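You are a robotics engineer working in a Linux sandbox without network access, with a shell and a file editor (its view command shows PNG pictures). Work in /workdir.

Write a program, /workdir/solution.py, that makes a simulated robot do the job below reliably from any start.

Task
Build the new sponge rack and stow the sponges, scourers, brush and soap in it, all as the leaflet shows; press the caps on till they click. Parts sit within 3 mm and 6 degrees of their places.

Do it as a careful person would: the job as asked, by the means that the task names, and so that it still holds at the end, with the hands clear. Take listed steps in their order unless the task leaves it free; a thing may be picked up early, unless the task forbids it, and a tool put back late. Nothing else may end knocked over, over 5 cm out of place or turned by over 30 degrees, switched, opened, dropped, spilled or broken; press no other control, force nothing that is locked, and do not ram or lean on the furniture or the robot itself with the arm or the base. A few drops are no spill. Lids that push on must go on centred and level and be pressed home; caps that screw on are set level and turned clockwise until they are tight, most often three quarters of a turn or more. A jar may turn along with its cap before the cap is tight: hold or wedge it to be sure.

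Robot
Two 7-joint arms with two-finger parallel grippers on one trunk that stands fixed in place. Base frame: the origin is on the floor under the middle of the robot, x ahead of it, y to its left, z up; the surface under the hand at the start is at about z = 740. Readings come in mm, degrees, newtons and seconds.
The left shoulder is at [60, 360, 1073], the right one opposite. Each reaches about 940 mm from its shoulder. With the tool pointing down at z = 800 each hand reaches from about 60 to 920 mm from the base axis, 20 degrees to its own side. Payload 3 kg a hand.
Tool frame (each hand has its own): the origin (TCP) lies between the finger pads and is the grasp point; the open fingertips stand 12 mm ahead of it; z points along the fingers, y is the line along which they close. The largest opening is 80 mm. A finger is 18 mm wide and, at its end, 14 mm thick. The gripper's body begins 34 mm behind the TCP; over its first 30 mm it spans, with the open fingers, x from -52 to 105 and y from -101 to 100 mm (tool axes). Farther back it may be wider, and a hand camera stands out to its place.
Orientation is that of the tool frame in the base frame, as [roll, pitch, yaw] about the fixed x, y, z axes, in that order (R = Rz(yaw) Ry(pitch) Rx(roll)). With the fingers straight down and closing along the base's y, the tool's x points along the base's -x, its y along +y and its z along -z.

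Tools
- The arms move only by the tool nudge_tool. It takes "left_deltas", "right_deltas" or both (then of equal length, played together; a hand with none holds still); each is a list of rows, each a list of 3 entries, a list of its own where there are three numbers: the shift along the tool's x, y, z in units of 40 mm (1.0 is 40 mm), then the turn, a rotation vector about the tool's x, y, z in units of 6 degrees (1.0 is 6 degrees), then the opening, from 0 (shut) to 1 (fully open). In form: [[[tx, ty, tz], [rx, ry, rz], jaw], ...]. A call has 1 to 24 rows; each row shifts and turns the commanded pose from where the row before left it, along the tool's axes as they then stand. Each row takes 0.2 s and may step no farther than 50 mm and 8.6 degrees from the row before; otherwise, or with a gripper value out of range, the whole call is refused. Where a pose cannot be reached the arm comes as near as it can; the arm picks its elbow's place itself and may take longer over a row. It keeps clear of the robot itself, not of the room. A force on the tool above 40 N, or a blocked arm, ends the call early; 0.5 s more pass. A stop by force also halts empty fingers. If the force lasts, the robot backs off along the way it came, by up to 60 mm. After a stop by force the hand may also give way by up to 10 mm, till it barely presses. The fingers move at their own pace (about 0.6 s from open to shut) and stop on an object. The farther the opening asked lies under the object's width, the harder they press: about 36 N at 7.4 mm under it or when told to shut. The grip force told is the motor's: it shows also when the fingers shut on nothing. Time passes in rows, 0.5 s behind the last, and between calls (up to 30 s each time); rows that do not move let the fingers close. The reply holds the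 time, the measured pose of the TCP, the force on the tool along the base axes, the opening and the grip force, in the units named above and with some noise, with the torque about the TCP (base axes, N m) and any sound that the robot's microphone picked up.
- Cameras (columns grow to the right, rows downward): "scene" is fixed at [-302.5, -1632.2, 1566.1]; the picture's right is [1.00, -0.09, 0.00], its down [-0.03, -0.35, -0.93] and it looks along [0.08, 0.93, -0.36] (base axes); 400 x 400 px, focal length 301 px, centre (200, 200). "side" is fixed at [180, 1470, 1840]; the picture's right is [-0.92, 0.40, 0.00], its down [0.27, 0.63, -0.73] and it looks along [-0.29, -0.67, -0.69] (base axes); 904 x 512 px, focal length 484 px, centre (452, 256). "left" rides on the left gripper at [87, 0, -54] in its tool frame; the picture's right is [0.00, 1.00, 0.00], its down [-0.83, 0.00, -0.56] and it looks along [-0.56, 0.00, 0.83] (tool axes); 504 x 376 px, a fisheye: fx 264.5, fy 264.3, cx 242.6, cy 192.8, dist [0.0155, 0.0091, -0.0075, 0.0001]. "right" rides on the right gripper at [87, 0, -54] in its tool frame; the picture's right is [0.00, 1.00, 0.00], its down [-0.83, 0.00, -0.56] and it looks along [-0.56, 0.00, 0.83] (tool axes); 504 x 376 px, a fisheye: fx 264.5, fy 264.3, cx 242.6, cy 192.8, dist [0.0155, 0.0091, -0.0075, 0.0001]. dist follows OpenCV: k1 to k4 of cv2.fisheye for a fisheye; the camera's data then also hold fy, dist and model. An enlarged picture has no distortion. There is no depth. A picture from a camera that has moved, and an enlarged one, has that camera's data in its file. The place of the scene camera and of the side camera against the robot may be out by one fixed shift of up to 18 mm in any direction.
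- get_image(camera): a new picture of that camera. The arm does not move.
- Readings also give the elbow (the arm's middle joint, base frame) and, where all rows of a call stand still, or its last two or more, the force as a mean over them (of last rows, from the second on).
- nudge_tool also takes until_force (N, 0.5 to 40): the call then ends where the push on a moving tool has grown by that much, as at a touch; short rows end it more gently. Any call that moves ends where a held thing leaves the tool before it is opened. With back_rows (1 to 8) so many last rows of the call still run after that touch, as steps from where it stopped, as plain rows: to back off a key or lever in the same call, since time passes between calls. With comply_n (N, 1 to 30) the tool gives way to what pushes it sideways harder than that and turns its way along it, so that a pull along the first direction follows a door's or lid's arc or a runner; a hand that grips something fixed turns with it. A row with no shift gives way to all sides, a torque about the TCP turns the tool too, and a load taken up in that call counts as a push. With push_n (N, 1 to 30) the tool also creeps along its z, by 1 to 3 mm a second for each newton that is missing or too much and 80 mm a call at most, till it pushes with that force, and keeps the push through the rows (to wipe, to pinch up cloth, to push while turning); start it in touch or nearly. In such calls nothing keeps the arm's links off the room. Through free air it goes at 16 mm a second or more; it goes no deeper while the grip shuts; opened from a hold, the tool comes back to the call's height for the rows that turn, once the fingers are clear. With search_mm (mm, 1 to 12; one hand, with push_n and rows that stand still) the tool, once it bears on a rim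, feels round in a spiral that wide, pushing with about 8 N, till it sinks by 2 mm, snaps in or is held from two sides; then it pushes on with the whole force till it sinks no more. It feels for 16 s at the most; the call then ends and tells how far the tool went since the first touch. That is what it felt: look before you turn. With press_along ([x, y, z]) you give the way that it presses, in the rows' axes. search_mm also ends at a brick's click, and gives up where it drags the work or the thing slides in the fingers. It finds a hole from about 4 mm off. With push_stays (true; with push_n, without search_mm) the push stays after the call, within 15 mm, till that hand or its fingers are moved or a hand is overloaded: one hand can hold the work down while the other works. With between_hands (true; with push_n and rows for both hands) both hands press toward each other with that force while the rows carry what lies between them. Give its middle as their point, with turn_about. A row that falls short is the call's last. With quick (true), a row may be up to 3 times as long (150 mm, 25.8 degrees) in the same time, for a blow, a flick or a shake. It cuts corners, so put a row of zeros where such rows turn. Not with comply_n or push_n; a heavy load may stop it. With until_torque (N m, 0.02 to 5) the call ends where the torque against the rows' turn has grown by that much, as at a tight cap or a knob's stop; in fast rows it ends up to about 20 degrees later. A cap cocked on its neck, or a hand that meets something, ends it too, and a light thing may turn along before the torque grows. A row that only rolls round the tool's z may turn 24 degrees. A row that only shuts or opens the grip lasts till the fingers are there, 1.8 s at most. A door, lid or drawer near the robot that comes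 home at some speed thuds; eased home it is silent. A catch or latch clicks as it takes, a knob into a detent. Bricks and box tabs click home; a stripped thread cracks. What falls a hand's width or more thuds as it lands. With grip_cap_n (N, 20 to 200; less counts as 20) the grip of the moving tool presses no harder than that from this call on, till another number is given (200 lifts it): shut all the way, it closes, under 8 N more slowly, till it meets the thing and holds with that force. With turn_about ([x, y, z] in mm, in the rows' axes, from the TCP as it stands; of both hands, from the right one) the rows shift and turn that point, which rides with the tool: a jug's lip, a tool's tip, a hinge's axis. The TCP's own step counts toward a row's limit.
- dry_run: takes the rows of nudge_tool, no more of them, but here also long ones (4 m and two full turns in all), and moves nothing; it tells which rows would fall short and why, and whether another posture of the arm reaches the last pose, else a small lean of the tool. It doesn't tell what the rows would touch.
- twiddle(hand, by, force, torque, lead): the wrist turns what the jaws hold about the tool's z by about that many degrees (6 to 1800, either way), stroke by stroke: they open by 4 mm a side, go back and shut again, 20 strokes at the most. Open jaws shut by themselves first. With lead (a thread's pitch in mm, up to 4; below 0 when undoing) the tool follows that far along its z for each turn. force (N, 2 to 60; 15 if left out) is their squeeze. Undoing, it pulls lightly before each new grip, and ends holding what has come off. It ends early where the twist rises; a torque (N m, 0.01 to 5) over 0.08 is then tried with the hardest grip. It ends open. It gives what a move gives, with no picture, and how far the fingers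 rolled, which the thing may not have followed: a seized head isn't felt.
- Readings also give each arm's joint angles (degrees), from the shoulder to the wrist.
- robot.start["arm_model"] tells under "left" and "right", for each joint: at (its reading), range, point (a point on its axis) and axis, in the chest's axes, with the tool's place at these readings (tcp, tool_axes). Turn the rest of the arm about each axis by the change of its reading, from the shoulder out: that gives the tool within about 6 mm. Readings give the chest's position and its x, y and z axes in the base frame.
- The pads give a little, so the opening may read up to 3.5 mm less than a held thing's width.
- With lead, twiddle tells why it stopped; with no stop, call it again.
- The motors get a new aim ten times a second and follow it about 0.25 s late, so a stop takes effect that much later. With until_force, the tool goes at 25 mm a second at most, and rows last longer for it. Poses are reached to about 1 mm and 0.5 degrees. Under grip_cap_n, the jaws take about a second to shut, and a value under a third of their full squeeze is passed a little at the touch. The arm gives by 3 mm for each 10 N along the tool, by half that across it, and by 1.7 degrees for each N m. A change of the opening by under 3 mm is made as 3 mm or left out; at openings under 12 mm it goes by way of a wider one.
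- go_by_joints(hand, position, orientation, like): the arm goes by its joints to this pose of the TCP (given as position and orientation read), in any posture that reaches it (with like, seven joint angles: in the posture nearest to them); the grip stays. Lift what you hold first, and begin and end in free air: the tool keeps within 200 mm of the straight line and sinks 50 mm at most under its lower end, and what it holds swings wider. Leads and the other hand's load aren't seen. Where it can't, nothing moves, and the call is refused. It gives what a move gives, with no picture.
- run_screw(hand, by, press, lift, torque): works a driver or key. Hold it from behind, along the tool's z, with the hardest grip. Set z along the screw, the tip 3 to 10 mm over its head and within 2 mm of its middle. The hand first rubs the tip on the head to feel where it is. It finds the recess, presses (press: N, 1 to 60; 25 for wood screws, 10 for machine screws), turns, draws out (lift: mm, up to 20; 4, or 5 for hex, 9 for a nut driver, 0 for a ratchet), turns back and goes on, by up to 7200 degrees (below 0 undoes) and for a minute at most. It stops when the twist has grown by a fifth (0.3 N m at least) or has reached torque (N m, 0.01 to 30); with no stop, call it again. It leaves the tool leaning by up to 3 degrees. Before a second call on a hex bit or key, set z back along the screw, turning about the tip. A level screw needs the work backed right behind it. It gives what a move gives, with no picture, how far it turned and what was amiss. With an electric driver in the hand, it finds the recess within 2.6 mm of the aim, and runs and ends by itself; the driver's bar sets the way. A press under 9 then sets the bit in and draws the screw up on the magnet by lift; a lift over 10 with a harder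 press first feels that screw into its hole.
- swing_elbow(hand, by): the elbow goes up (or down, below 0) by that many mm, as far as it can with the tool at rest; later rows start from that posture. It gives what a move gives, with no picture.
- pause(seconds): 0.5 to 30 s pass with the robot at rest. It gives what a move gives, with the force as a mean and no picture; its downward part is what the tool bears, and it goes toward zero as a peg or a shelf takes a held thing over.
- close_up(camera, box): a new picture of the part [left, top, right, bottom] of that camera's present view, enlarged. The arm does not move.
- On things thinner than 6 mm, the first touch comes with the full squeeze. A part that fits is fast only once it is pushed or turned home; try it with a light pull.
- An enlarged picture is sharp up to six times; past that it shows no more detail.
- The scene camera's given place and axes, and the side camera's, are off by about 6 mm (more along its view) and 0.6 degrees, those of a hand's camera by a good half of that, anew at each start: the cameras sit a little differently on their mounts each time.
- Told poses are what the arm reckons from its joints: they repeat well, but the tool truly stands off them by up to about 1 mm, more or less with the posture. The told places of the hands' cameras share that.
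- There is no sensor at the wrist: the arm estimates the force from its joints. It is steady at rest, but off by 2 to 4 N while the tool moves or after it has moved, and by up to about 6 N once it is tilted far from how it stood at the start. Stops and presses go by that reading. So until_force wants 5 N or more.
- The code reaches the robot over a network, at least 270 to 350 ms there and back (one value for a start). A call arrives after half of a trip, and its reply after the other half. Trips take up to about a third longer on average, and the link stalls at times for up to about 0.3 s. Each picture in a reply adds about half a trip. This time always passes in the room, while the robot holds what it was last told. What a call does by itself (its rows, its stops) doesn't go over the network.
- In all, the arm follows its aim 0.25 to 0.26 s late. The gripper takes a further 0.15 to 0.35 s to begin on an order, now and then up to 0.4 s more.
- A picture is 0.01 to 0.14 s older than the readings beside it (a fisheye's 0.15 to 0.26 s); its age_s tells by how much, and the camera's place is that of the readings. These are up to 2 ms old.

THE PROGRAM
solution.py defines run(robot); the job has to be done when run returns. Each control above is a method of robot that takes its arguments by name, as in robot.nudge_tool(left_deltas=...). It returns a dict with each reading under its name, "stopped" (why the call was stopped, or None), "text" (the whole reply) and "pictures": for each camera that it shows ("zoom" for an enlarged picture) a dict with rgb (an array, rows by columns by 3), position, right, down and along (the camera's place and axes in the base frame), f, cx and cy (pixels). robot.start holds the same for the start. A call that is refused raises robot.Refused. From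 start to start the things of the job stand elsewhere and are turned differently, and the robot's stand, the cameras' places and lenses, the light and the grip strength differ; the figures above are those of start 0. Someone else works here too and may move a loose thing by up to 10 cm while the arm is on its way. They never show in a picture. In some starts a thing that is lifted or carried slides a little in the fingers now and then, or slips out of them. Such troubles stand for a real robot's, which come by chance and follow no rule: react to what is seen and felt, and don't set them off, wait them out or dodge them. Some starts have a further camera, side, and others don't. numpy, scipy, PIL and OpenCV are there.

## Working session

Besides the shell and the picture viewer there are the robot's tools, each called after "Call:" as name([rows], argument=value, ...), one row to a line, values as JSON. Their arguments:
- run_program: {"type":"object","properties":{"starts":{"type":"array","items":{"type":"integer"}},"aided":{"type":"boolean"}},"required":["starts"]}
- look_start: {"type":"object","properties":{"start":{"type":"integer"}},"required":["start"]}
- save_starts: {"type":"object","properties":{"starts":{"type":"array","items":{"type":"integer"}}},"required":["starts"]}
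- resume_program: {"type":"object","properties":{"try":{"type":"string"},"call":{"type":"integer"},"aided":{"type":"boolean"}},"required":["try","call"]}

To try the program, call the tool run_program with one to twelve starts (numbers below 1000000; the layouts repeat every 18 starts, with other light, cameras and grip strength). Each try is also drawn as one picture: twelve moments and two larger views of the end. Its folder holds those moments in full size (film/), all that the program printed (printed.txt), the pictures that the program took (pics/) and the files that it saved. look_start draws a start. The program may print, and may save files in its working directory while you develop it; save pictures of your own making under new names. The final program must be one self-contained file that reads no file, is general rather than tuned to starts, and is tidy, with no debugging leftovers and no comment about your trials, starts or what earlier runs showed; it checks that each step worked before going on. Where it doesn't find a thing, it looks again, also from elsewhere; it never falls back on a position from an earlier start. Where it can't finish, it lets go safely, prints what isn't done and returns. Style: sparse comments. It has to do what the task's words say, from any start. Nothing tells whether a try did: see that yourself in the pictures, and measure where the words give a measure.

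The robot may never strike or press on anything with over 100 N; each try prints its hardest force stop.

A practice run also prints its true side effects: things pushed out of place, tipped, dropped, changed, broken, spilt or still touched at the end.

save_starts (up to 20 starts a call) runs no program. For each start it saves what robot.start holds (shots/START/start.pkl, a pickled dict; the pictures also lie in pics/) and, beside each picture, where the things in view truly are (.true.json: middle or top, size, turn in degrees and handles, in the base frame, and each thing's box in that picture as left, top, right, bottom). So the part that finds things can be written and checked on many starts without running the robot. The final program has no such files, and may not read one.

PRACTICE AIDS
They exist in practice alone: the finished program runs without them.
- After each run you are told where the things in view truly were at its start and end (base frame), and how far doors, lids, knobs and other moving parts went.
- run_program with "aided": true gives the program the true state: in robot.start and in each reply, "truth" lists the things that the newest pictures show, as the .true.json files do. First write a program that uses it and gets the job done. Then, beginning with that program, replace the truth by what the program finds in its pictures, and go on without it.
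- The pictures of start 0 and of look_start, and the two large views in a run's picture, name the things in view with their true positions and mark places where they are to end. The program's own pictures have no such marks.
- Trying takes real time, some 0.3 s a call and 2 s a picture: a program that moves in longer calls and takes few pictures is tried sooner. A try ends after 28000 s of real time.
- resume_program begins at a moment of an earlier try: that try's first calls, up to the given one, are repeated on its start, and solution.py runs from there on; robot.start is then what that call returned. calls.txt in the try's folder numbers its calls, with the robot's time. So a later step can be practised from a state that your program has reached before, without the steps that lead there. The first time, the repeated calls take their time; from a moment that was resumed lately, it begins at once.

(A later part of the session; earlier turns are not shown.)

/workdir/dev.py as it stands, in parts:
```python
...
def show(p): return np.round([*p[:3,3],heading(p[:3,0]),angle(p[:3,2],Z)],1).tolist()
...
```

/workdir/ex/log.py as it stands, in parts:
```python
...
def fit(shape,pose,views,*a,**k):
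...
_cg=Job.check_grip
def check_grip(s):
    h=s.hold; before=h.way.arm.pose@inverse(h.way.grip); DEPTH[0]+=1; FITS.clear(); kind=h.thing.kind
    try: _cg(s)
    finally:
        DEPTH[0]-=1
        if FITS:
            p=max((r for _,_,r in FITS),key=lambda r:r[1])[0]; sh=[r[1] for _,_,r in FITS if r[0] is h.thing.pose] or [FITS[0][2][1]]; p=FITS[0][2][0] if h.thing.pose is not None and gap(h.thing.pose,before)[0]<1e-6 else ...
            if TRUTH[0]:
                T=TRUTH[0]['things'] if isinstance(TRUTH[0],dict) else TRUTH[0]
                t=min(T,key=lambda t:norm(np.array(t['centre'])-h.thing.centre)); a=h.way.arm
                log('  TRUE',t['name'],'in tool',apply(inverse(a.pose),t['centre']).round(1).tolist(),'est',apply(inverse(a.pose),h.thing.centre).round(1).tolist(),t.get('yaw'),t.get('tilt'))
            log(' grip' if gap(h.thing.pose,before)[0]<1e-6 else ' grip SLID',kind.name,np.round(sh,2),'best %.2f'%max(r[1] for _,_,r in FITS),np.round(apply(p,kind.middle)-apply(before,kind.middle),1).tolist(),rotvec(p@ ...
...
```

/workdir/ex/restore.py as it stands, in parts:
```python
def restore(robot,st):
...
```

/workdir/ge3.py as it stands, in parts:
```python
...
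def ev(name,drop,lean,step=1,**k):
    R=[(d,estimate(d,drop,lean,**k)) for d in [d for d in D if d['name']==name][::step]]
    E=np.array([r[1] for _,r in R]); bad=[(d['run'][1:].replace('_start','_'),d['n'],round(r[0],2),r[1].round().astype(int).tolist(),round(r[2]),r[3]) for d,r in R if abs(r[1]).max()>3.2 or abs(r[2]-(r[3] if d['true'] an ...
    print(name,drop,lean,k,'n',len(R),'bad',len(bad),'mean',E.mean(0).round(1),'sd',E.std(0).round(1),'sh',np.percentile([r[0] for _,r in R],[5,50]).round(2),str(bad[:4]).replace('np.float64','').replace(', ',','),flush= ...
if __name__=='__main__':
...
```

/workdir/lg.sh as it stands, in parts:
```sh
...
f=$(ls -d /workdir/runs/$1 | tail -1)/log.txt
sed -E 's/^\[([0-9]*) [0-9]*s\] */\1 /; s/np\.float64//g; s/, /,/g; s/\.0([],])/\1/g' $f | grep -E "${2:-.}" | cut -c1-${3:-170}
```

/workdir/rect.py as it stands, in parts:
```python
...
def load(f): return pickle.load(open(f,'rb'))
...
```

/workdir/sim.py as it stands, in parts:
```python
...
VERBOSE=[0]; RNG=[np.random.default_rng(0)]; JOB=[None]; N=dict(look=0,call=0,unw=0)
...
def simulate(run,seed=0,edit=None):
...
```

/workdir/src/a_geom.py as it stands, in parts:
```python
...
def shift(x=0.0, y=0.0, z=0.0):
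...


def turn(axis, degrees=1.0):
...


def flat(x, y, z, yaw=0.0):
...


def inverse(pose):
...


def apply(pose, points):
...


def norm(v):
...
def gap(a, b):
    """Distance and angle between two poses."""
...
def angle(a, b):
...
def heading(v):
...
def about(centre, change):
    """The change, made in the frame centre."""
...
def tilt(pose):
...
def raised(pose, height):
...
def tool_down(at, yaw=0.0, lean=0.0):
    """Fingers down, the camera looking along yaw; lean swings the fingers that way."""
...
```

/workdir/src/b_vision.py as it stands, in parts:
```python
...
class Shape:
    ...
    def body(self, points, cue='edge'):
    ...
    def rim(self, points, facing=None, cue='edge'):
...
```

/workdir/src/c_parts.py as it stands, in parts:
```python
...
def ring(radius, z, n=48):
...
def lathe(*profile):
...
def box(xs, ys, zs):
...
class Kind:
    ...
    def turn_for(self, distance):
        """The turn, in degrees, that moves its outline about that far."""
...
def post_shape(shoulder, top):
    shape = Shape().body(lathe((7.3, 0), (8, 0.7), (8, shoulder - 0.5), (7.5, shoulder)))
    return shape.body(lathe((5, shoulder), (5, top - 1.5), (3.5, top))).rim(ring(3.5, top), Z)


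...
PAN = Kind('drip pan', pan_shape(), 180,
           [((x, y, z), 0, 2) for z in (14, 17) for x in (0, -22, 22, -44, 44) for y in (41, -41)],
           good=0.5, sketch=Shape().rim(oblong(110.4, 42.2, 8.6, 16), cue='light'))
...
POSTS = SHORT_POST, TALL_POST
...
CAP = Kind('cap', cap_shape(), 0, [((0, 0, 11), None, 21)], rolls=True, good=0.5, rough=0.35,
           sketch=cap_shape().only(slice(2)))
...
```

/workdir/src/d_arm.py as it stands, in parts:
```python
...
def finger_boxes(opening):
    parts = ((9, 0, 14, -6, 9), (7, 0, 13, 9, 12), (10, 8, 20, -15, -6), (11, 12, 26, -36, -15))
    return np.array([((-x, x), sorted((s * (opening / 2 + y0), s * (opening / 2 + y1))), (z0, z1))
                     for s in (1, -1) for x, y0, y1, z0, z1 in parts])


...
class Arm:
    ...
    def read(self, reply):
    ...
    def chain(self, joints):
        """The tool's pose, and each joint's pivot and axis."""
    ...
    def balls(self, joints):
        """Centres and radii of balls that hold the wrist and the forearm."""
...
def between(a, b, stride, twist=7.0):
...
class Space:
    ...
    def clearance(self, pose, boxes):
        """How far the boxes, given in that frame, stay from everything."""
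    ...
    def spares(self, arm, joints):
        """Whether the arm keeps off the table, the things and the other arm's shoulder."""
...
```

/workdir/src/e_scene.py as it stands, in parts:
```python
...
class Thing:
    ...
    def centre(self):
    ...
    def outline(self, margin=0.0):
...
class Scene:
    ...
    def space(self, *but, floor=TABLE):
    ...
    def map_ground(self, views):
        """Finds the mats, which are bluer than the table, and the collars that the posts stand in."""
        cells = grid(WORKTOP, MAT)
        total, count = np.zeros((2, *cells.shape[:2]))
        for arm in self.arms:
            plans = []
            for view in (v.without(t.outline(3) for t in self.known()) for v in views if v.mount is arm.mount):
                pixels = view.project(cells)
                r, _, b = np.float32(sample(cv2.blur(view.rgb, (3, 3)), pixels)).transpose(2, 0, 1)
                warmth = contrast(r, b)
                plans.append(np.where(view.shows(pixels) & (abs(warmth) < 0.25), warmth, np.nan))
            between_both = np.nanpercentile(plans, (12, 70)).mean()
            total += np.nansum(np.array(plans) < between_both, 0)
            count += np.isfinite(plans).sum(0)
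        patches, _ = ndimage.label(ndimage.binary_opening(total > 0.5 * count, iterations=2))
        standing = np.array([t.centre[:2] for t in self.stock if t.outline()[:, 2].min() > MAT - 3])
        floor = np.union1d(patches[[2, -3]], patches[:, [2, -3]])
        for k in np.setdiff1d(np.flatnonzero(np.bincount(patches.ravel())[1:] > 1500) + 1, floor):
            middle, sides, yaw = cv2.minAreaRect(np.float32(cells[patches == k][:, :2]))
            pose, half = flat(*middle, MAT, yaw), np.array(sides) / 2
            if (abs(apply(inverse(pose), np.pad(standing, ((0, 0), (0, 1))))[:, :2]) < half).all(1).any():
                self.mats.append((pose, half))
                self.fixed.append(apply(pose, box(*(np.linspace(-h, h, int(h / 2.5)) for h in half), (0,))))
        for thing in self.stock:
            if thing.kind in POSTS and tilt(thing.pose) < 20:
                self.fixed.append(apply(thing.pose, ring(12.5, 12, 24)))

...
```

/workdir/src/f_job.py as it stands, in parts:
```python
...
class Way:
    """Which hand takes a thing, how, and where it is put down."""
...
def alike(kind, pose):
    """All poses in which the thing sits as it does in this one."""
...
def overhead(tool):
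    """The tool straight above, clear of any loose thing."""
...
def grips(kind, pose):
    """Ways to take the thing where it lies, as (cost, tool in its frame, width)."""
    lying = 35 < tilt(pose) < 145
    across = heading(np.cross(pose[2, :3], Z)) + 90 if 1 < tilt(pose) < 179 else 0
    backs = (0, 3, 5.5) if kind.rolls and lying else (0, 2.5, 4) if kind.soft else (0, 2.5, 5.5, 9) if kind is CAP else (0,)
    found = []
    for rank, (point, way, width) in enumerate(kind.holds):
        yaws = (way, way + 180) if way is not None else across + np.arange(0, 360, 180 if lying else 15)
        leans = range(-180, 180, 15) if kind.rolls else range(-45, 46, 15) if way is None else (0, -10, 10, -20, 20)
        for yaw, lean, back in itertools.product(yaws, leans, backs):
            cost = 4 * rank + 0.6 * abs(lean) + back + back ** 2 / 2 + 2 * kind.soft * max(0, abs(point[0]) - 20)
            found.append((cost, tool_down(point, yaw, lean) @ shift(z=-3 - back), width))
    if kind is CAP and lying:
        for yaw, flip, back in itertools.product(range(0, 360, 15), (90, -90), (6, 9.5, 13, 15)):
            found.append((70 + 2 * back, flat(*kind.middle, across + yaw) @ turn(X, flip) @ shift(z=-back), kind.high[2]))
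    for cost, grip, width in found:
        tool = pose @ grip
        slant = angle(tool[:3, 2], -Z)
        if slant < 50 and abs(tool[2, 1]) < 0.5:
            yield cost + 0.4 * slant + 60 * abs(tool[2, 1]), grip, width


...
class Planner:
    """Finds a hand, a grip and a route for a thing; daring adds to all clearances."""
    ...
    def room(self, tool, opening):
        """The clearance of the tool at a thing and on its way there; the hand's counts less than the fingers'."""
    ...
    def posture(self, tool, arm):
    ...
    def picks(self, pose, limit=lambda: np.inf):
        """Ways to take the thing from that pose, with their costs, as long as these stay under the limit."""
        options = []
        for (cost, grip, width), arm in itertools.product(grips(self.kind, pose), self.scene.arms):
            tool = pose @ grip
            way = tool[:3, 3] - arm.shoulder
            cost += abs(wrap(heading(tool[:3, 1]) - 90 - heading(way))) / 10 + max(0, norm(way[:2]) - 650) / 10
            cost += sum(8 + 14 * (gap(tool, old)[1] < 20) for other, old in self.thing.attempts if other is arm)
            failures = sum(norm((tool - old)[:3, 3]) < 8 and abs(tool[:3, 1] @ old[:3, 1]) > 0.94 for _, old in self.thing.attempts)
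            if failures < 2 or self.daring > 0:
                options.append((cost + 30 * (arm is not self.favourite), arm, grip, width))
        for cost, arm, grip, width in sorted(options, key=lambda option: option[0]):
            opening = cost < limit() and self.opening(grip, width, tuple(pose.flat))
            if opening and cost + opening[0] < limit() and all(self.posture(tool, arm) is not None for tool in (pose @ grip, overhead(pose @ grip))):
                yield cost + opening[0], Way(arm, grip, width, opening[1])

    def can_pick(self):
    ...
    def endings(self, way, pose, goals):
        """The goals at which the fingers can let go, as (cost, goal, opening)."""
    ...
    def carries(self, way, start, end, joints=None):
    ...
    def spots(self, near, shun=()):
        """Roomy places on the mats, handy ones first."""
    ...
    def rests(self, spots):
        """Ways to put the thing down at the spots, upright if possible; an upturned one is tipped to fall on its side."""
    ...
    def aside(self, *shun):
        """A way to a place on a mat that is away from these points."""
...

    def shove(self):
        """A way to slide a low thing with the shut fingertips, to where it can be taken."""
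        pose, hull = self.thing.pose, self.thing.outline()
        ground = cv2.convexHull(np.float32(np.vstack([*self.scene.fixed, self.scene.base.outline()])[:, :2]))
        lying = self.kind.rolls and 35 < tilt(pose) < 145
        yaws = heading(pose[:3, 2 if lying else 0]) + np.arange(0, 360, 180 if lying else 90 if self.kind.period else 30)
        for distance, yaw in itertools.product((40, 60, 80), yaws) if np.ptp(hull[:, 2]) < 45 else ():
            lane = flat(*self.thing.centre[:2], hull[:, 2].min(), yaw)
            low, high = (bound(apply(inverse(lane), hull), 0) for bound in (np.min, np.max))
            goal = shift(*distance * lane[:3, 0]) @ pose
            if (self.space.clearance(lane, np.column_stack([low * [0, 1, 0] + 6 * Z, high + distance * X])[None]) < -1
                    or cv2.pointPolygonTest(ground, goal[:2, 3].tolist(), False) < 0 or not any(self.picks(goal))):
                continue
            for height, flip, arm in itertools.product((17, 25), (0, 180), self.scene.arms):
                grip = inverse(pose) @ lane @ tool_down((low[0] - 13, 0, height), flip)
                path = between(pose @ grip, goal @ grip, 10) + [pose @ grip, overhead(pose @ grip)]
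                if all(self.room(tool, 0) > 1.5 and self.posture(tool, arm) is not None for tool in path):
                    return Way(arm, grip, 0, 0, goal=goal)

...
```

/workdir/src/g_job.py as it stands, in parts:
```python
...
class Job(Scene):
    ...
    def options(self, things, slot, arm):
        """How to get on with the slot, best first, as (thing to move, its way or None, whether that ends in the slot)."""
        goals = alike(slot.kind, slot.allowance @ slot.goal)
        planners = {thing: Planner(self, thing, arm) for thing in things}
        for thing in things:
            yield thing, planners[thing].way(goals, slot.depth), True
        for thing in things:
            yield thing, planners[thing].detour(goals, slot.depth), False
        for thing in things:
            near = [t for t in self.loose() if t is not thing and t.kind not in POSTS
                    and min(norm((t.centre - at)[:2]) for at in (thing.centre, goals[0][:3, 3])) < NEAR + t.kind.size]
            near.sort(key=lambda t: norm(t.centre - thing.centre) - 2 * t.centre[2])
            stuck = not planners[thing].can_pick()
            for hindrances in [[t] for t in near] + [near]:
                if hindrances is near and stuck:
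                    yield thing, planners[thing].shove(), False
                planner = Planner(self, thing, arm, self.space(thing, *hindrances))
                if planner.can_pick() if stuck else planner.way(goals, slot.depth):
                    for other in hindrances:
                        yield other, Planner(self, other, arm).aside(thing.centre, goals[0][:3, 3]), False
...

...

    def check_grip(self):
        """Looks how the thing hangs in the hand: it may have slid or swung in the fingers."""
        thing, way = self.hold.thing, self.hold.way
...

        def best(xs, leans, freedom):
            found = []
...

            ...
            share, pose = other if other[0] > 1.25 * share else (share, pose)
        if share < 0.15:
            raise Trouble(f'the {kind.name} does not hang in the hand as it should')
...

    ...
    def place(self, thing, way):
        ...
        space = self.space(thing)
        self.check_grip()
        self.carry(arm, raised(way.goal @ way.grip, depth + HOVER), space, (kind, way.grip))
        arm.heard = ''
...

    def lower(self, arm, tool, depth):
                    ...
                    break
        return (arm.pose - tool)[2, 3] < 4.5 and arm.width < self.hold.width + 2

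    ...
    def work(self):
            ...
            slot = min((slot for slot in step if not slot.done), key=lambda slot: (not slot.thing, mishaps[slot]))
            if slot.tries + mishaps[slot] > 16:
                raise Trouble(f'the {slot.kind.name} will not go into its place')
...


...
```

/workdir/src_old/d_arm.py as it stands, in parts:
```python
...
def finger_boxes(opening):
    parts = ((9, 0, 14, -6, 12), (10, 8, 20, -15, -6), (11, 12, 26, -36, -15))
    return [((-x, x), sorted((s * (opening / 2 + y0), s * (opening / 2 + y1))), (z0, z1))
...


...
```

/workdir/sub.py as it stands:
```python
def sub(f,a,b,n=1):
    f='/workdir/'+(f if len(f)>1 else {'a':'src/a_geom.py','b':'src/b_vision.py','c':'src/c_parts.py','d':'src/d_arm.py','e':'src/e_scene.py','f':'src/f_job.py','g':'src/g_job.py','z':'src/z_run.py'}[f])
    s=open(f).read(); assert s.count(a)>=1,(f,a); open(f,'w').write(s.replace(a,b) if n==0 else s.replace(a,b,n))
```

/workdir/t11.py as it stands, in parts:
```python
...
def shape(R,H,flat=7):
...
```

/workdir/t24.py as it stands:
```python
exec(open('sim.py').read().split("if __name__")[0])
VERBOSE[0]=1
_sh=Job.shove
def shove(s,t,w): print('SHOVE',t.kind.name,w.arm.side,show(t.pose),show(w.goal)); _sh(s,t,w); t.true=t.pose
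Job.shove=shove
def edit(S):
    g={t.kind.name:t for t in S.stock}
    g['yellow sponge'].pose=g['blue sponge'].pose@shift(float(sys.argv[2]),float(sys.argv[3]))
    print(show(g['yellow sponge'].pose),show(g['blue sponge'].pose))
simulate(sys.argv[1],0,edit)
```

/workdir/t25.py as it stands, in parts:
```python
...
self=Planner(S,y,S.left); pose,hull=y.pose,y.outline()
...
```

```bash
cd /workdir && for r in runs/019* runs/02[1-3]*; do sed -E 's/^\[([0-9]*) [0-9]*s\] */\1 /; s/np\.float64//g; s/, /,/g; s/\.0([],])/\1/g' $r/log.txt | awk -v r=${r#runs/} '/ plan /{p=$0; s=""} /force on the tool/{s=s" STOP " $(NF-2)} /picked width|TROUBLE in pick/{ if (p ~ /plan (cap|soap|brush) (l|r)/ && p !~ /slant (0|1|2|3|4|5|10|15|14|16)->/) print r, p, s, $0}' | sed -E 's/yaw [^ ]* //; s/goal [^ ]* [0-9.]*s//' | cut -c1-170; done
```

```text
019_start16 732 plan brush left  slant 20->0 grip [-0,-0,52] open 45   741 TROUBLE in pick the left arm fell short
019_start16 758 plan soap right DETOUR slant 30->60 grip [2,1,86] open 34   767 picked width 21.1 27.0
022_start13 678 plan cap right  slant 30->60 grip [-0,5,14] open 25 27   689 picked width 21.0 29.4
022_start13 854 plan cap right DETOUR slant 30->40 grip [0,6,1] open 29 27   856 TROUBLE in pick no clear way for the right arm
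022_start13 869 plan cap right DETOUR slant 30->40 grip [3,5,1] open 29 27   880 picked width 21.0 29.3
022_start14 875 plan brush right  slant 11->30 grip [1,-0,51] open 45 31   888 picked width 24.8 35.9
022_start22 748 plan cap right  slant 45->45 grip [-0,4,15] open 25 27   STOP [316.1,-88.3,755.5] 759 picked width 20.9 29.3
022_start22 791 plan cap right  slant 30->30 grip [1,-3,16] open 25 27   804 picked width 21.2 30.0
022_start24 1035 plan brush right  slant 33->45 grip [2,0,51] open 45 31   1047 picked width 24.8 41.2
023_start17 965 plan brush right  slant 30->30 grip [1,1,51] open 45 31   977 picked width 24.8 30.5
023_start21 1058 plan brush left  slant 21->0 grip [-0,0,52] open 45 31   1070 picked width 24.6 41.2
023_start29 1141 plan soap left  slant 30->30 grip [0,1,88] open 41 35   1153 picked width 21.1 36.8
023_start34 967 plan brush right  slant 41->60 grip [3,1,50] open 45 31   979 picked width 24.8 37.4
023_start34 1006 plan soap right DETOUR slant 30->60 grip [2,1,86] open 41 51   1018 picked width 21.1 38.0
```

```bash
cd /workdir && cat sub.py && cat > p.py <<'E'
from sub import sub
sub('d',"parts = ((9, 0, 14, -6, 9), (7, 0, 13, 9, 12), (10, 8, 20, -15, -6), (11, 12, 26, -36, -15))",
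        "parts = ((9, 0, 14, -6, 12), (10, 8, 20, -15, -6), (11, 12, 26, -36, -15))")
sub('e',"box(*(np.linspace(-h, h, int(h / 2.5)) for h in half), (0,))","box(*(np.linspace(-h, h, int(h / 2.5)) for h in half + 4), (0,))")
sub('c',"""    return shape.body(lathe((5, shoulder), (5, top - 1.5), (3.5, top))).rim(ring(3.5, top), Z)
""","""    return shape.body(lathe((5, shoulder), (5, top - 1.5), (3.5, top))).rim(ring(3.5, top), Z).rim(ring(7.7, shoulder), Z)
""")
sub('f',"""            found.append((cost, tool_down(point, yaw, lean) @ shift(z=-3 - back), width))
    if kind is CAP and lying:
        for yaw, flip, back in itertools.product(range(0, 360, 15), (90, -90), (6, 9.5, 13, 15)):
            found.append((70 + 2 * back, flat(*kind.middle, across + yaw) @ turn(X, flip) @ shift(z=-back), kind.high[2]))
    for cost, grip, width in found:
        tool = pose @ grip
        slant = angle(tool[:3, 2], -Z)
        if slant < 50 and abs(tool[2, 1]) < 0.5:
            yield cost + 0.4 * slant + 60 * abs(tool[2, 1]), grip, width
""","""            found.append((cost, tool_down(point, yaw, lean), 3 + back, width))
    if kind is CAP and lying:
        for yaw, flip, back in itertools.product(range(0, 360, 15), (90, -90), (6, 9.5, 13, 15)):
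            found.append((70 + 2 * back, flat(*kind.middle, across + yaw) @ turn(X, flip), back, kind.high[2]))
    for cost, grip, back, width in found:
        tool = pose @ grip @ shift(z=-back)
        slant = angle(tool[:3, 2], -Z)
        if slant < 50 and abs(tool[2, 1]) < 0.5:
            corner = 9 * abs(tool[2, 0]) + (back - 12) * (1 + tool[2, 2])    # how much deeper a slanted fingertip reaches
            yield cost + 0.4 * slant + 60 * abs(tool[2, 1]), inverse(pose) @ raised(tool, corner * lying), width
""")
sub('f',"""            cost += sum(8 + 14 * (gap(tool, old)[1] < 20) for other, old in self.thing.attempts if other is arm)
            failures = sum(norm((tool - old)[:3, 3]) < 8 and abs(tool[:3, 1] @ old[:3, 1]) > 0.94 for _, old in self.thing.attempts)
            if failures < 2 or self.daring > 0:
                options.append((cost + 30 * (arm is not self.favourite), arm, grip, width))
""","""            cost += sum(8 + 14 * (gap(tool, old)[1] < 20) for other, old in self.thing.attempts if other is arm)
            failures = sum(norm((tool - old)[:3, 3]) < 8 and abs(tool[:3, 1] @ old[:3, 1]) > 0.94
                           and angle(tool[:3, 2], old[:3, 2]) < 25 for _, old in self.thing.attempts)
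            if failures < 2 or self.daring > 0:
                options.append((cost + 25 * failures + 30 * (arm is not self.favourite), arm, grip, width))
""")
sub('g',"""    def check_grip(self):
        \"\"\"Looks how the thing hangs in the hand: it may have slid or swung in the fingers.\"\"\"""","""    def check_grip(self, touched=False):
        \"\"\"Looks how the thing hangs in the hand: it may have slid down, or swung in the fingers.\"\"\"""")
s=open('src/g_job.py').read()
a=s.index("        def best(xs, leans, freedom):"); b=s.index("        if share < 0.15:")
s=s[:a]+'''        def tried(drop, lean, sliding, swinging):
            guess = about(centre, shift(z=-drop) @ turn(Y, lean)) @ before
            spread = [kind.soft, 0.3, sliding, 0.5, swinging, 0.5]
            pose, share = fit(shape, guess, [view], centre, spread, 2.5, max(kind.rough, 0.6), 0.15)
            return share * (1 - 0.006 * drop) / (1.15 if drop or lean else 1), pose

        drops = np.arange(0, np.clip(thing.outline()[:, 2].max() - arm.pose[2, 3] + 6, 4, 30), 3)
        swung, post = kind.turn_for(3), kind in POSTS    # a post's lean hardly shows, and only a touch causes one
        found = [tried(drop, 0, 1, 0 if post else swung / 3) for drop in drops]
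        if post and touched:
            found += [tried(0, k * swung / 2, 0, 1) for k in range(-4, 5)]
        elif swung and not post and (touched or max(share for share, _ in found) < kind.good):
            found += [tried(drop, k * swung, 1, swung / 2) for drop in drops[:3] for k in (-2, -1, 1, 2)]
        share, pose = max(found, key=lambda option: option[0])
'''+s[b:]
open('src/g_job.py','w').write(s)
sub('g',"""            self.check_grip()
            tool = shift(*aside)""","""            self.check_grip(aside.any())
            tool = shift(*aside)""")
sub('g',"return (arm.pose - tool)[2, 3] < 4.5 and arm.width","return (arm.pose - tool)[2, 3] < np.clip(depth - 8, 4.5, 10) and arm.width")
sub('g',"if slot.tries + mishaps[slot] > 16:","if slot.tries + mishaps[slot] > 22:")
E
python p.py && sed -i 's/^def check_grip(s):/def check_grip(s,*a):/; s/try: _cg(s)/try: _cg(s,*a)/' ex/log.py && cat sim.py
```

```text
def sub(f,a,b,n=1):
    f='/workdir/'+(f if len(f)>1 else {'a':'src/a_geom.py','b':'src/b_vision.py','c':'src/c_parts.py','d':'src/d_arm.py','e':'src/e_scene.py','f':'src/f_job.py','g':'src/g_job.py','z':'src/z_run.py'}[f])
    s=open(f).read(); assert s.count(a)>=1,(f,a); open(f,'w').write(s.replace(a,b) if n==0 else s.replace(a,b,n))
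"""Kinematic dry run of the job from a saved first state: python sim.py RUN [seed]"""
exec(open('dev.py').read()); exec(open('ex/restore.py').read())
import re,types
def first_state(run): return load(min(glob.glob(f'runs/{run}/state*.pkl'),key=lambda f:int(re.findall(r'state(\d+)',f)[0])))
VERBOSE=[0]; RNG=[np.random.default_rng(0)]; JOB=[None]; N=dict(look=0,call=0,unw=0)
def send(s,poses,**o):
    s.reply={'stopped':None}
    N['call']+=(len(poses)+23)//24
    for p in poses:
        j=s.reach(p,s.joints)
        if j is None: j=s.reach(p,s.joints,30)
        if j is None: print('   (ik fails)',show(p))
        else: s.joints=j
        s.aim=p; s.pose=p.copy()
    return True
Arm.send=send
def grip(s,opening,force=200):
    if s.squeeze>5 and opening<s.width: return
    s.jaw=opening; s.width=opening; s.squeeze=0; w=getattr(s,'want',None)
    if w and opening<w: s.width=w-.3; s.squeeze=30
    s.want=None
    for a in JOB[0].arms: a.want=None
Arm.grip=grip
def rejoin(s,g): s.joints=s.posture(g); s.aim=g; s.pose=g.copy(); N['unw']+=1
Arm.rejoin=rejoin
def look(s,*a,**k): N['look']+=1; return types.SimpleNamespace(eye=(s.pose@CAMERA)[:3,3])
Arm.look=look
def refine(s,thing,views,*a,**k):
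    if not hasattr(thing,'true'): thing.true=thing.pose
    return shift(*RNG[0].normal(0,[.4,.4,.6]))@thing.true@turn(Z,RNG[0].normal(0,.15)),1
Scene.refine=refine
def fit(shape,pose,*a,**k):
    for arm in JOB[0].arms: arm.want=getattr(JOB[0],'width',None)
    return pose,1
Job.check_grip=lambda s:None
def glance(s,*p):
    near=[t for t in s.loose() if min(norm((t.centre-q)[:2]) for q in p)<200+t.kind.size]
    if near: s.overview(*near[0].centre[:2],sharp=False)
Scene.glance=glance
_pick=Job.pick
def pick(s,thing,way,views):
    s.width=way.width; _pick(s,thing,way,views); T=thing.pose@way.grip; P=way.goal@way.grip
    line='%s %s %s slant %.0f->%.0f open +%d room %.1f/%.1f'%(thing.kind.name,way.arm.side,'' if way.final else 'DETOUR',angle(T[:3,2],-Z),angle(P[:3,2],-Z),way.opening-way.width,s.space(thing).room(T,way.opening),s.space(thing).room(P,way.parting))+' part +%d grip %s'%(way.parting-way.width,way.grip[:3,3].round().tolist())
    if VERBOSE[0] or not way.final: print('  ',line)
Job.pick=pick
_rel=Job.release
def release(s,arm,*a):
    if s.hold:
        g=s.hold.way.goal; k=s.hold.thing.kind
        if tilt(g)>100: g=flat(*apply(g,k.middle)[:2],MAT,heading(g[:3,2])+90)@k.tipped(90)
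        s.hold.thing.true=s.hold.thing.pose=g
    _rel(s,arm,*a)
Job.release=release
_feel=Arm.feel
def feel(s,goal,force=7,stride=3):
    if force>=18: s.heard+='snap'
    return _feel(s,goal,force,stride)
Arm.feel=feel
def simulate(run,seed=0,edit=None):
    RNG[0]=np.random.default_rng(seed); S=JOB[0]=restore(None,first_state(run)); t=time.time(); N.update(look=0,call=0,unw=0)
    if edit: edit(S)
    try: S.work(); S.doubt(); S.work(); S.leave(); print(run,'ok',N,'%.0fs'%(time.time()-t)); return True
    except Trouble as e: print(run,'FAILED',e,[l.kind.name for l in S.slots if not l.done]); return False
if __name__=='__main__':
    VERBOSE[0]='-v' in sys.argv
    for pat in sys.argv[1:]:
        for r in sorted(glob.glob('runs/'+pat)):
            if glob.glob(r+'/state*'): simulate(r[5:])
```

```bash
cd /workdir && cat > p.py <<'E'
s=open('src/f_job.py').read()
a=s.index("    def shove(self):")
s=s[:a]+'''    def lanes(self):
        """Short, clear ways over the worktop for the thing, as (a frame at its rear end that points ahead, its last pose)."""
        pose, hull = self.thing.pose, self.thing.outline()
        ground = cv2.convexHull(np.float32(np.vstack([*self.scene.fixed, self.scene.base.outline()])[:, :2]))
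        lying = self.kind.rolls and 35 < tilt(pose) < 145
        yaws = heading(pose[:3, 2 if lying else 0]) + np.arange(0, 360, 180 if lying else 90 if self.kind.period else 30)
        for distance, yaw in itertools.product((40, 60, 80), yaws):
            lane = flat(*self.thing.centre[:2], hull[:, 2].min(), yaw)
            low, high = (bound(apply(inverse(lane), hull), 0) for bound in (np.min, np.max))
            goal = shift(*distance * lane[:3, 0]) @ pose
            if (self.space.clearance(lane, np.column_stack([low * [0, 1, 0] + 6 * Z, high + distance * X])[None]) > -1
                    and cv2.pointPolygonTest(ground, goal[:2, 3].tolist(), False) > 0):
                yield lane @ shift(low[0]), goal

    def shove(self):
        """A way to slide a low thing with the shut fingertips, to where it can be taken."""
        pose = self.thing.pose
        for lane, goal in self.lanes() if np.ptp(self.thing.outline()[:, 2]) < 45 else ():
            for height, flip, arm in itertools.product((17, 25), (0, 180), self.scene.arms) if any(self.picks(goal)) else ():
                grip = inverse(pose) @ lane @ tool_down((-13, 0, height), flip)
                path = between(pose @ grip, goal @ grip, 10) + [pose @ grip, overhead(pose @ grip)]
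                if all(self.room(tool, 0) > 1.5 and self.posture(tool, arm) is not None for tool in path):
                    return Way(arm, grip, 0, 0, goal=goal)

    def detour(self, goals, depth):
        """A way to a place on a mat, or a little further on, from where the thing can be taken better."""
        pose = self.thing.pose
        nearby = filter(None, (self.way([goal]) for _, goal in self.lanes()))
        for way in itertools.chain(self.rests(self.spots((pose + goals[0])[:3, 3] / 2)), nearby) if self.can_pick() else ():
            if tilt(way.goal) > 100 and tilt(pose) - tilt(way.goal) > 10 or self.way(goals, depth, way.goal):
                return way
'''
s=s.replace("if tilt(way.goal) > 100 and tilt(pose) - tilt(way.goal) > 10 or self.way(goals, depth, way.goal):","if 100 < tilt(way.goal) < 135 or self.way(goals, depth, way.goal):")
open('src/f_job.py','w').write(s)
E
python p.py; sed -i 's/Job.check_grip=lambda s:None/Job.check_grip=lambda s,*a:None/' sim.py
cat > t27.py <<'E'
import sys
exec(open('sim.py').read().split("if __name__")[0])
VERBOSE[0]=1
run,n,upto=sys.argv[1],sys.argv[2],int(sys.argv[3])
first_state=lambda r: load(f'runs/{r}/state{n}.pkl')
def edit(S):
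    S.steps=S.steps[:upto]; S.slots=sum(S.steps,[])
    for l in S.slots: l.tries=0
    S.fixed=[apply(p,box(*(np.linspace(-h,h,int(h/2.5)) for h in half+4),(0,))) for p,half in S.mats]+S.fixed[len(S.mats):]
simulate(run,0,edit)
E
timeout 250 python t27.py 023_start30 276 2 & timeout 250 python t27.py 023_start19 424 2 > /tmp/b.txt; wait; cat /tmp/b.txt
```

```text
no hand can bring the drip pan to its place; trying again
no hand can bring the drip pan to its place; trying again
no hand can bring the drip pan to its place; trying again
no hand can bring the drip pan to its place; trying again
no hand can bring the drip pan to its place; trying again
no hand can bring the drip pan to its place; trying again
no hand can bring the drip pan to its place; trying again
no hand can bring the drip pan to its place; trying again
no hand can bring the drip pan to its place; trying again
no hand can bring the drip pan to its place; trying again
no hand can bring the drip pan to its place; trying again
no hand can bring the drip pan to its place; trying again
023_start30 FAILED the drip pan will not go into its place ['drip pan', 'short post', 'short post']
   short post left  slant 45->45 open +8 room 0.8/5.8 part +6 grip [0.0, 9.0, 43.0]
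   drip pan left  slant 0->0 open +8 room 4.6/6.0 part +6 grip [-0.0, -41.0, 17.0]
023_start19 ok {'look': 24, 'call': 56, 'unw': 1} 14s
```

```bash
cd /workdir && cat > t26.py <<'E'
from dev import *
exec(open('ex/restore.py').read())
S=restore(None,load('runs/023_start30/state276.pkl'))
slot=S.slots[0]; pan=[t for t in S.stock if t.kind is PAN][0]
P=Planner(S,pan,S.right); goals=alike(PAN,slot.goal)
for lane,goal in P.lanes():
    print(show(goal),bool(P.way([goal])),bool(P.way(goals,0,goal)))
    for cost,way in P.picks(pan.pose):
        T=pan.pose@way.grip
        print('   ',round(cost),way.arm.side,T[:3,3].round(),round(heading(T[:3,1])-90),round(angle(T[:3,2],-Z)),round(P.room(goal@way.grip,8),1),[(round(c),P.posture(g@way.grip,way.arm) is not None,P.carries(way,T,g@way.grip)) for c,g,_ in P.endings(way,pan.pose,[goal])])
E
python t26.py | head -40
```

```text
[341.0, 299.7, 749.0, 90.0, 0.0] False False
    67 right [300. 303. 766.] 90 10 -5.6 []
    81 right [300. 303. 766.] -90 10 -5.6 []
    92 right [300. 303. 769.] 90 10 -5.6 []
    106 right [300. 303. 769.] -90 10 -5.6 []
[301.0, 259.7, 749.0, 90.0, 0.0] False False
    67 right [300. 303. 766.] 90 10 8.0 [(0, False, False)]
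    81 right [300. 303. 766.] -90 10 8.0 [(0, False, False)]
    92 right [300. 303. 769.] 90 10 8.0 [(0, False, False)]
    106 right [300. 303. 769.] -90 10 8.0 [(0, False, False)]
[341.0, 319.7, 749.0, 90.0, 0.0] False False
    67 right [300. 303. 766.] 90 10 -5.6 []
    81 right [300. 303. 766.] -90 10 -5.6 []
    92 right [300. 303. 769.] 90 10 -5.6 []
    106 right [300. 303. 769.] -90 10 -5.6 []
[341.0, 339.7, 749.0, 90.0, 0.0] False False
    67 right [300. 303. 766.] 90 10 -4.1 []
    81 right [300. 303. 766.] -90 10 -4.1 []
    92 right [300. 303. 769.] 90 10 -3.7 []
    106 right [300. 303. 769.] -90 10 -3.7 []
```

```bash
cd /workdir && cat > p.py <<'E'
from sub import sub
s=open('src/f_job.py').read()
a=s.index("    def shove(self):")
s=s[:a]+'''    def shove(self, goals, depth):
        """A way to slide a low thing with the shut fingertips, to where it can be taken better."""
        pose, stuck = self.thing.pose, not self.can_pick()
        for lane, goal in self.lanes() if np.ptp(self.thing.outline()[:, 2]) < 45 else ():
            if not (any(self.picks(goal)) if stuck else self.way(goals, depth, goal)):
                continue
            for (back, yaw), height, arm in itertools.product(((13, 0), (13, 180), (18, 90), (18, -90)), (17, 25), self.scene.arms):
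                grip = inverse(pose) @ lane @ tool_down((-back, 0, height), yaw)
                path = between(pose @ grip, goal @ grip, 10) + [pose @ grip, overhead(pose @ grip)]
                if all(self.room(tool, 0) > 1.5 and self.posture(tool, arm) is not None for tool in path):
                    return Way(arm, grip, 0, 0, goal=goal)

    def detour(self, goals, depth):
        """A way to a place on a mat from where the thing can be taken better."""
        pose = self.thing.pose
        for way in self.rests(self.spots((pose + goals[0])[:3, 3] / 2)) if self.can_pick() else ():
            if tilt(pose) > 135 or self.way(goals, depth, way.goal):
                return way
'''
open('src/f_job.py','w').write(s)
sub('g',"""                if hindrances is near and stuck:
                    yield thing, planners[thing].shove(), False
""","""                if hindrances is near:
                    yield thing, planners[thing].shove(goals, slot.depth), False
""")
E
python p.py; grep -n "shove" sim.py t24.py t25.py | head; cat >> t27.py <<'E'
E
sed -i 's/^simulate(run,0,edit)/_sh=Job.shove\ndef shove(s,t,w): print("   SHOVE",t.kind.name,w.arm.side,show(w.goal),w.grip[:3,3].round()); _sh(s,t,w); t.true=t.pose\nJob.shove=shove\nsimulate(run,0,edit)/' t27.py; time timeout 250 python t27.py 023_start30 276 2
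```

```text
t24.py:3:_sh=Job.shove
t24.py:4:def shove(s,t,w): print('SHOVE',t.kind.name,w.arm.side,show(t.pose),show(w.goal)); _sh(s,t,w); t.true=t.pose
t24.py:5:Job.shove=shove
t25.py:19:print(self.shove())
real	4m10.007s
user	4m19.129s
sys	0m0.151s
```

```bash
cd /workdir && cat > t26.py <<'E'
from dev import *
exec(open('ex/restore.py').read())
S=restore(None,load('runs/023_start30/state276.pkl'))
slot=S.slots[0]; pan=[t for t in S.stock if t.kind is PAN][0]
P=Planner(S,pan,S.right); goals=alike(PAN,slot.goal); pose=pan.pose
for lane,goal in P.lanes():
    t=time.time(); print(show(goal),bool(P.way(goals,0,goal)),time.time()-t)
    for cost,way in list(P.picks(goal))[:5]:
        T=goal@way.grip
        print('   ',round(cost),way.arm.side,T[:3,3].round(),round(heading(T[:3,1])-90),round(angle(T[:3,2],-Z)),[(round(c),P.posture(g@way.grip,way.arm) is not None,P.carries(way,T,g@way.grip)) for c,g,_ in P.endings(way,goal,goals)])
    for (back, yaw), height in itertools.product(((13, 0), (13, 180), (18, 90), (18, -90)), (17,)):
        grip = inverse(pose) @ lane @ tool_down((-back, 0, height), yaw)
        path = between(pose @ grip, goal @ grip, 10) + [pose @ grip, overhead(pose @ grip)]
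        print('      ',yaw,round(min(P.room(t,0) for t in path),1),[all(P.posture(t,a) is not None for t in path) for a in S.arms])
E
python t26.py | head -40
```

```text
[341.0, 299.7, 749.0, 90.0, 0.0] False 1.057715892791748
    42 right [300. 299. 766.] 90 10 [(18, False, False)]
    56 right [300. 299. 766.] -90 10 [(18, False, False)]
    67 right [300. 321. 766.] 90 20 [(24, False, False)]
    79 right [300. 299. 769.] 90 10 [(18, False, False)]
    82 right [300. 321. 766.] -90 20 [(24, False, False)]
       0 -17.0 [False, True]
       180 -17.0 [True, False]
       90 -1.4 [True, True]
       -90 1.2 [True, True]
[301.0, 259.7, 749.0, 90.0, 0.0] False 1.5521509647369385
    17 right [260. 238. 766.] 90 0 [(18, False, False)]
    19 right [260. 259. 766.] 90 10 [(18, False, False)]
    27 right [260. 237. 766.] 90 10 [(18, False, False)]
    29 right [260. 259. 766.] 90 20 [(25, False, False)]
    31 right [260. 238. 766.] -90 0 [(18, False, False)]
       0 -26.7 [False, True]
       180 -26.7 [False, True]
       90 -24.2 [False, False]
       -90 -24.2 [False, True]
[341.0, 319.7, 749.0, 90.0, 0.0] False 1.016890287399292
    48 right [300. 319. 766.] 90 20 [(25, False, False)]
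    62 right [300. 319. 766.] -90 20 [(25, False, False)]
    80 right [300. 319. 769.] 90 20 [(18, False, False)]
    94 right [300. 319. 769.] -90 20 [(18, False, False)]
       0 -27.6 [False, True]
       180 -27.6 [True, False]
       90 -14.9 [True, True]
       -90 0.5 [True, True]
[341.0, 339.7, 749.0, 90.0, 0.0] False 0.941662073135376
    61 right [300. 317. 766.] 90 20 [(26, False, False)]
    75 right [300. 317. 766.] -90 20 [(22, False, False)]
    87 right [300. 317. 769.] 90 20 [(18, False, False)]
    101 right [300. 317. 769.] -90 20 [(18, False, False)]
       0 -27.6 [False, True]
       180 -27.6 [False, False]
       90 -14.9 [False, True]
       -90 0.5 [False, True]
```

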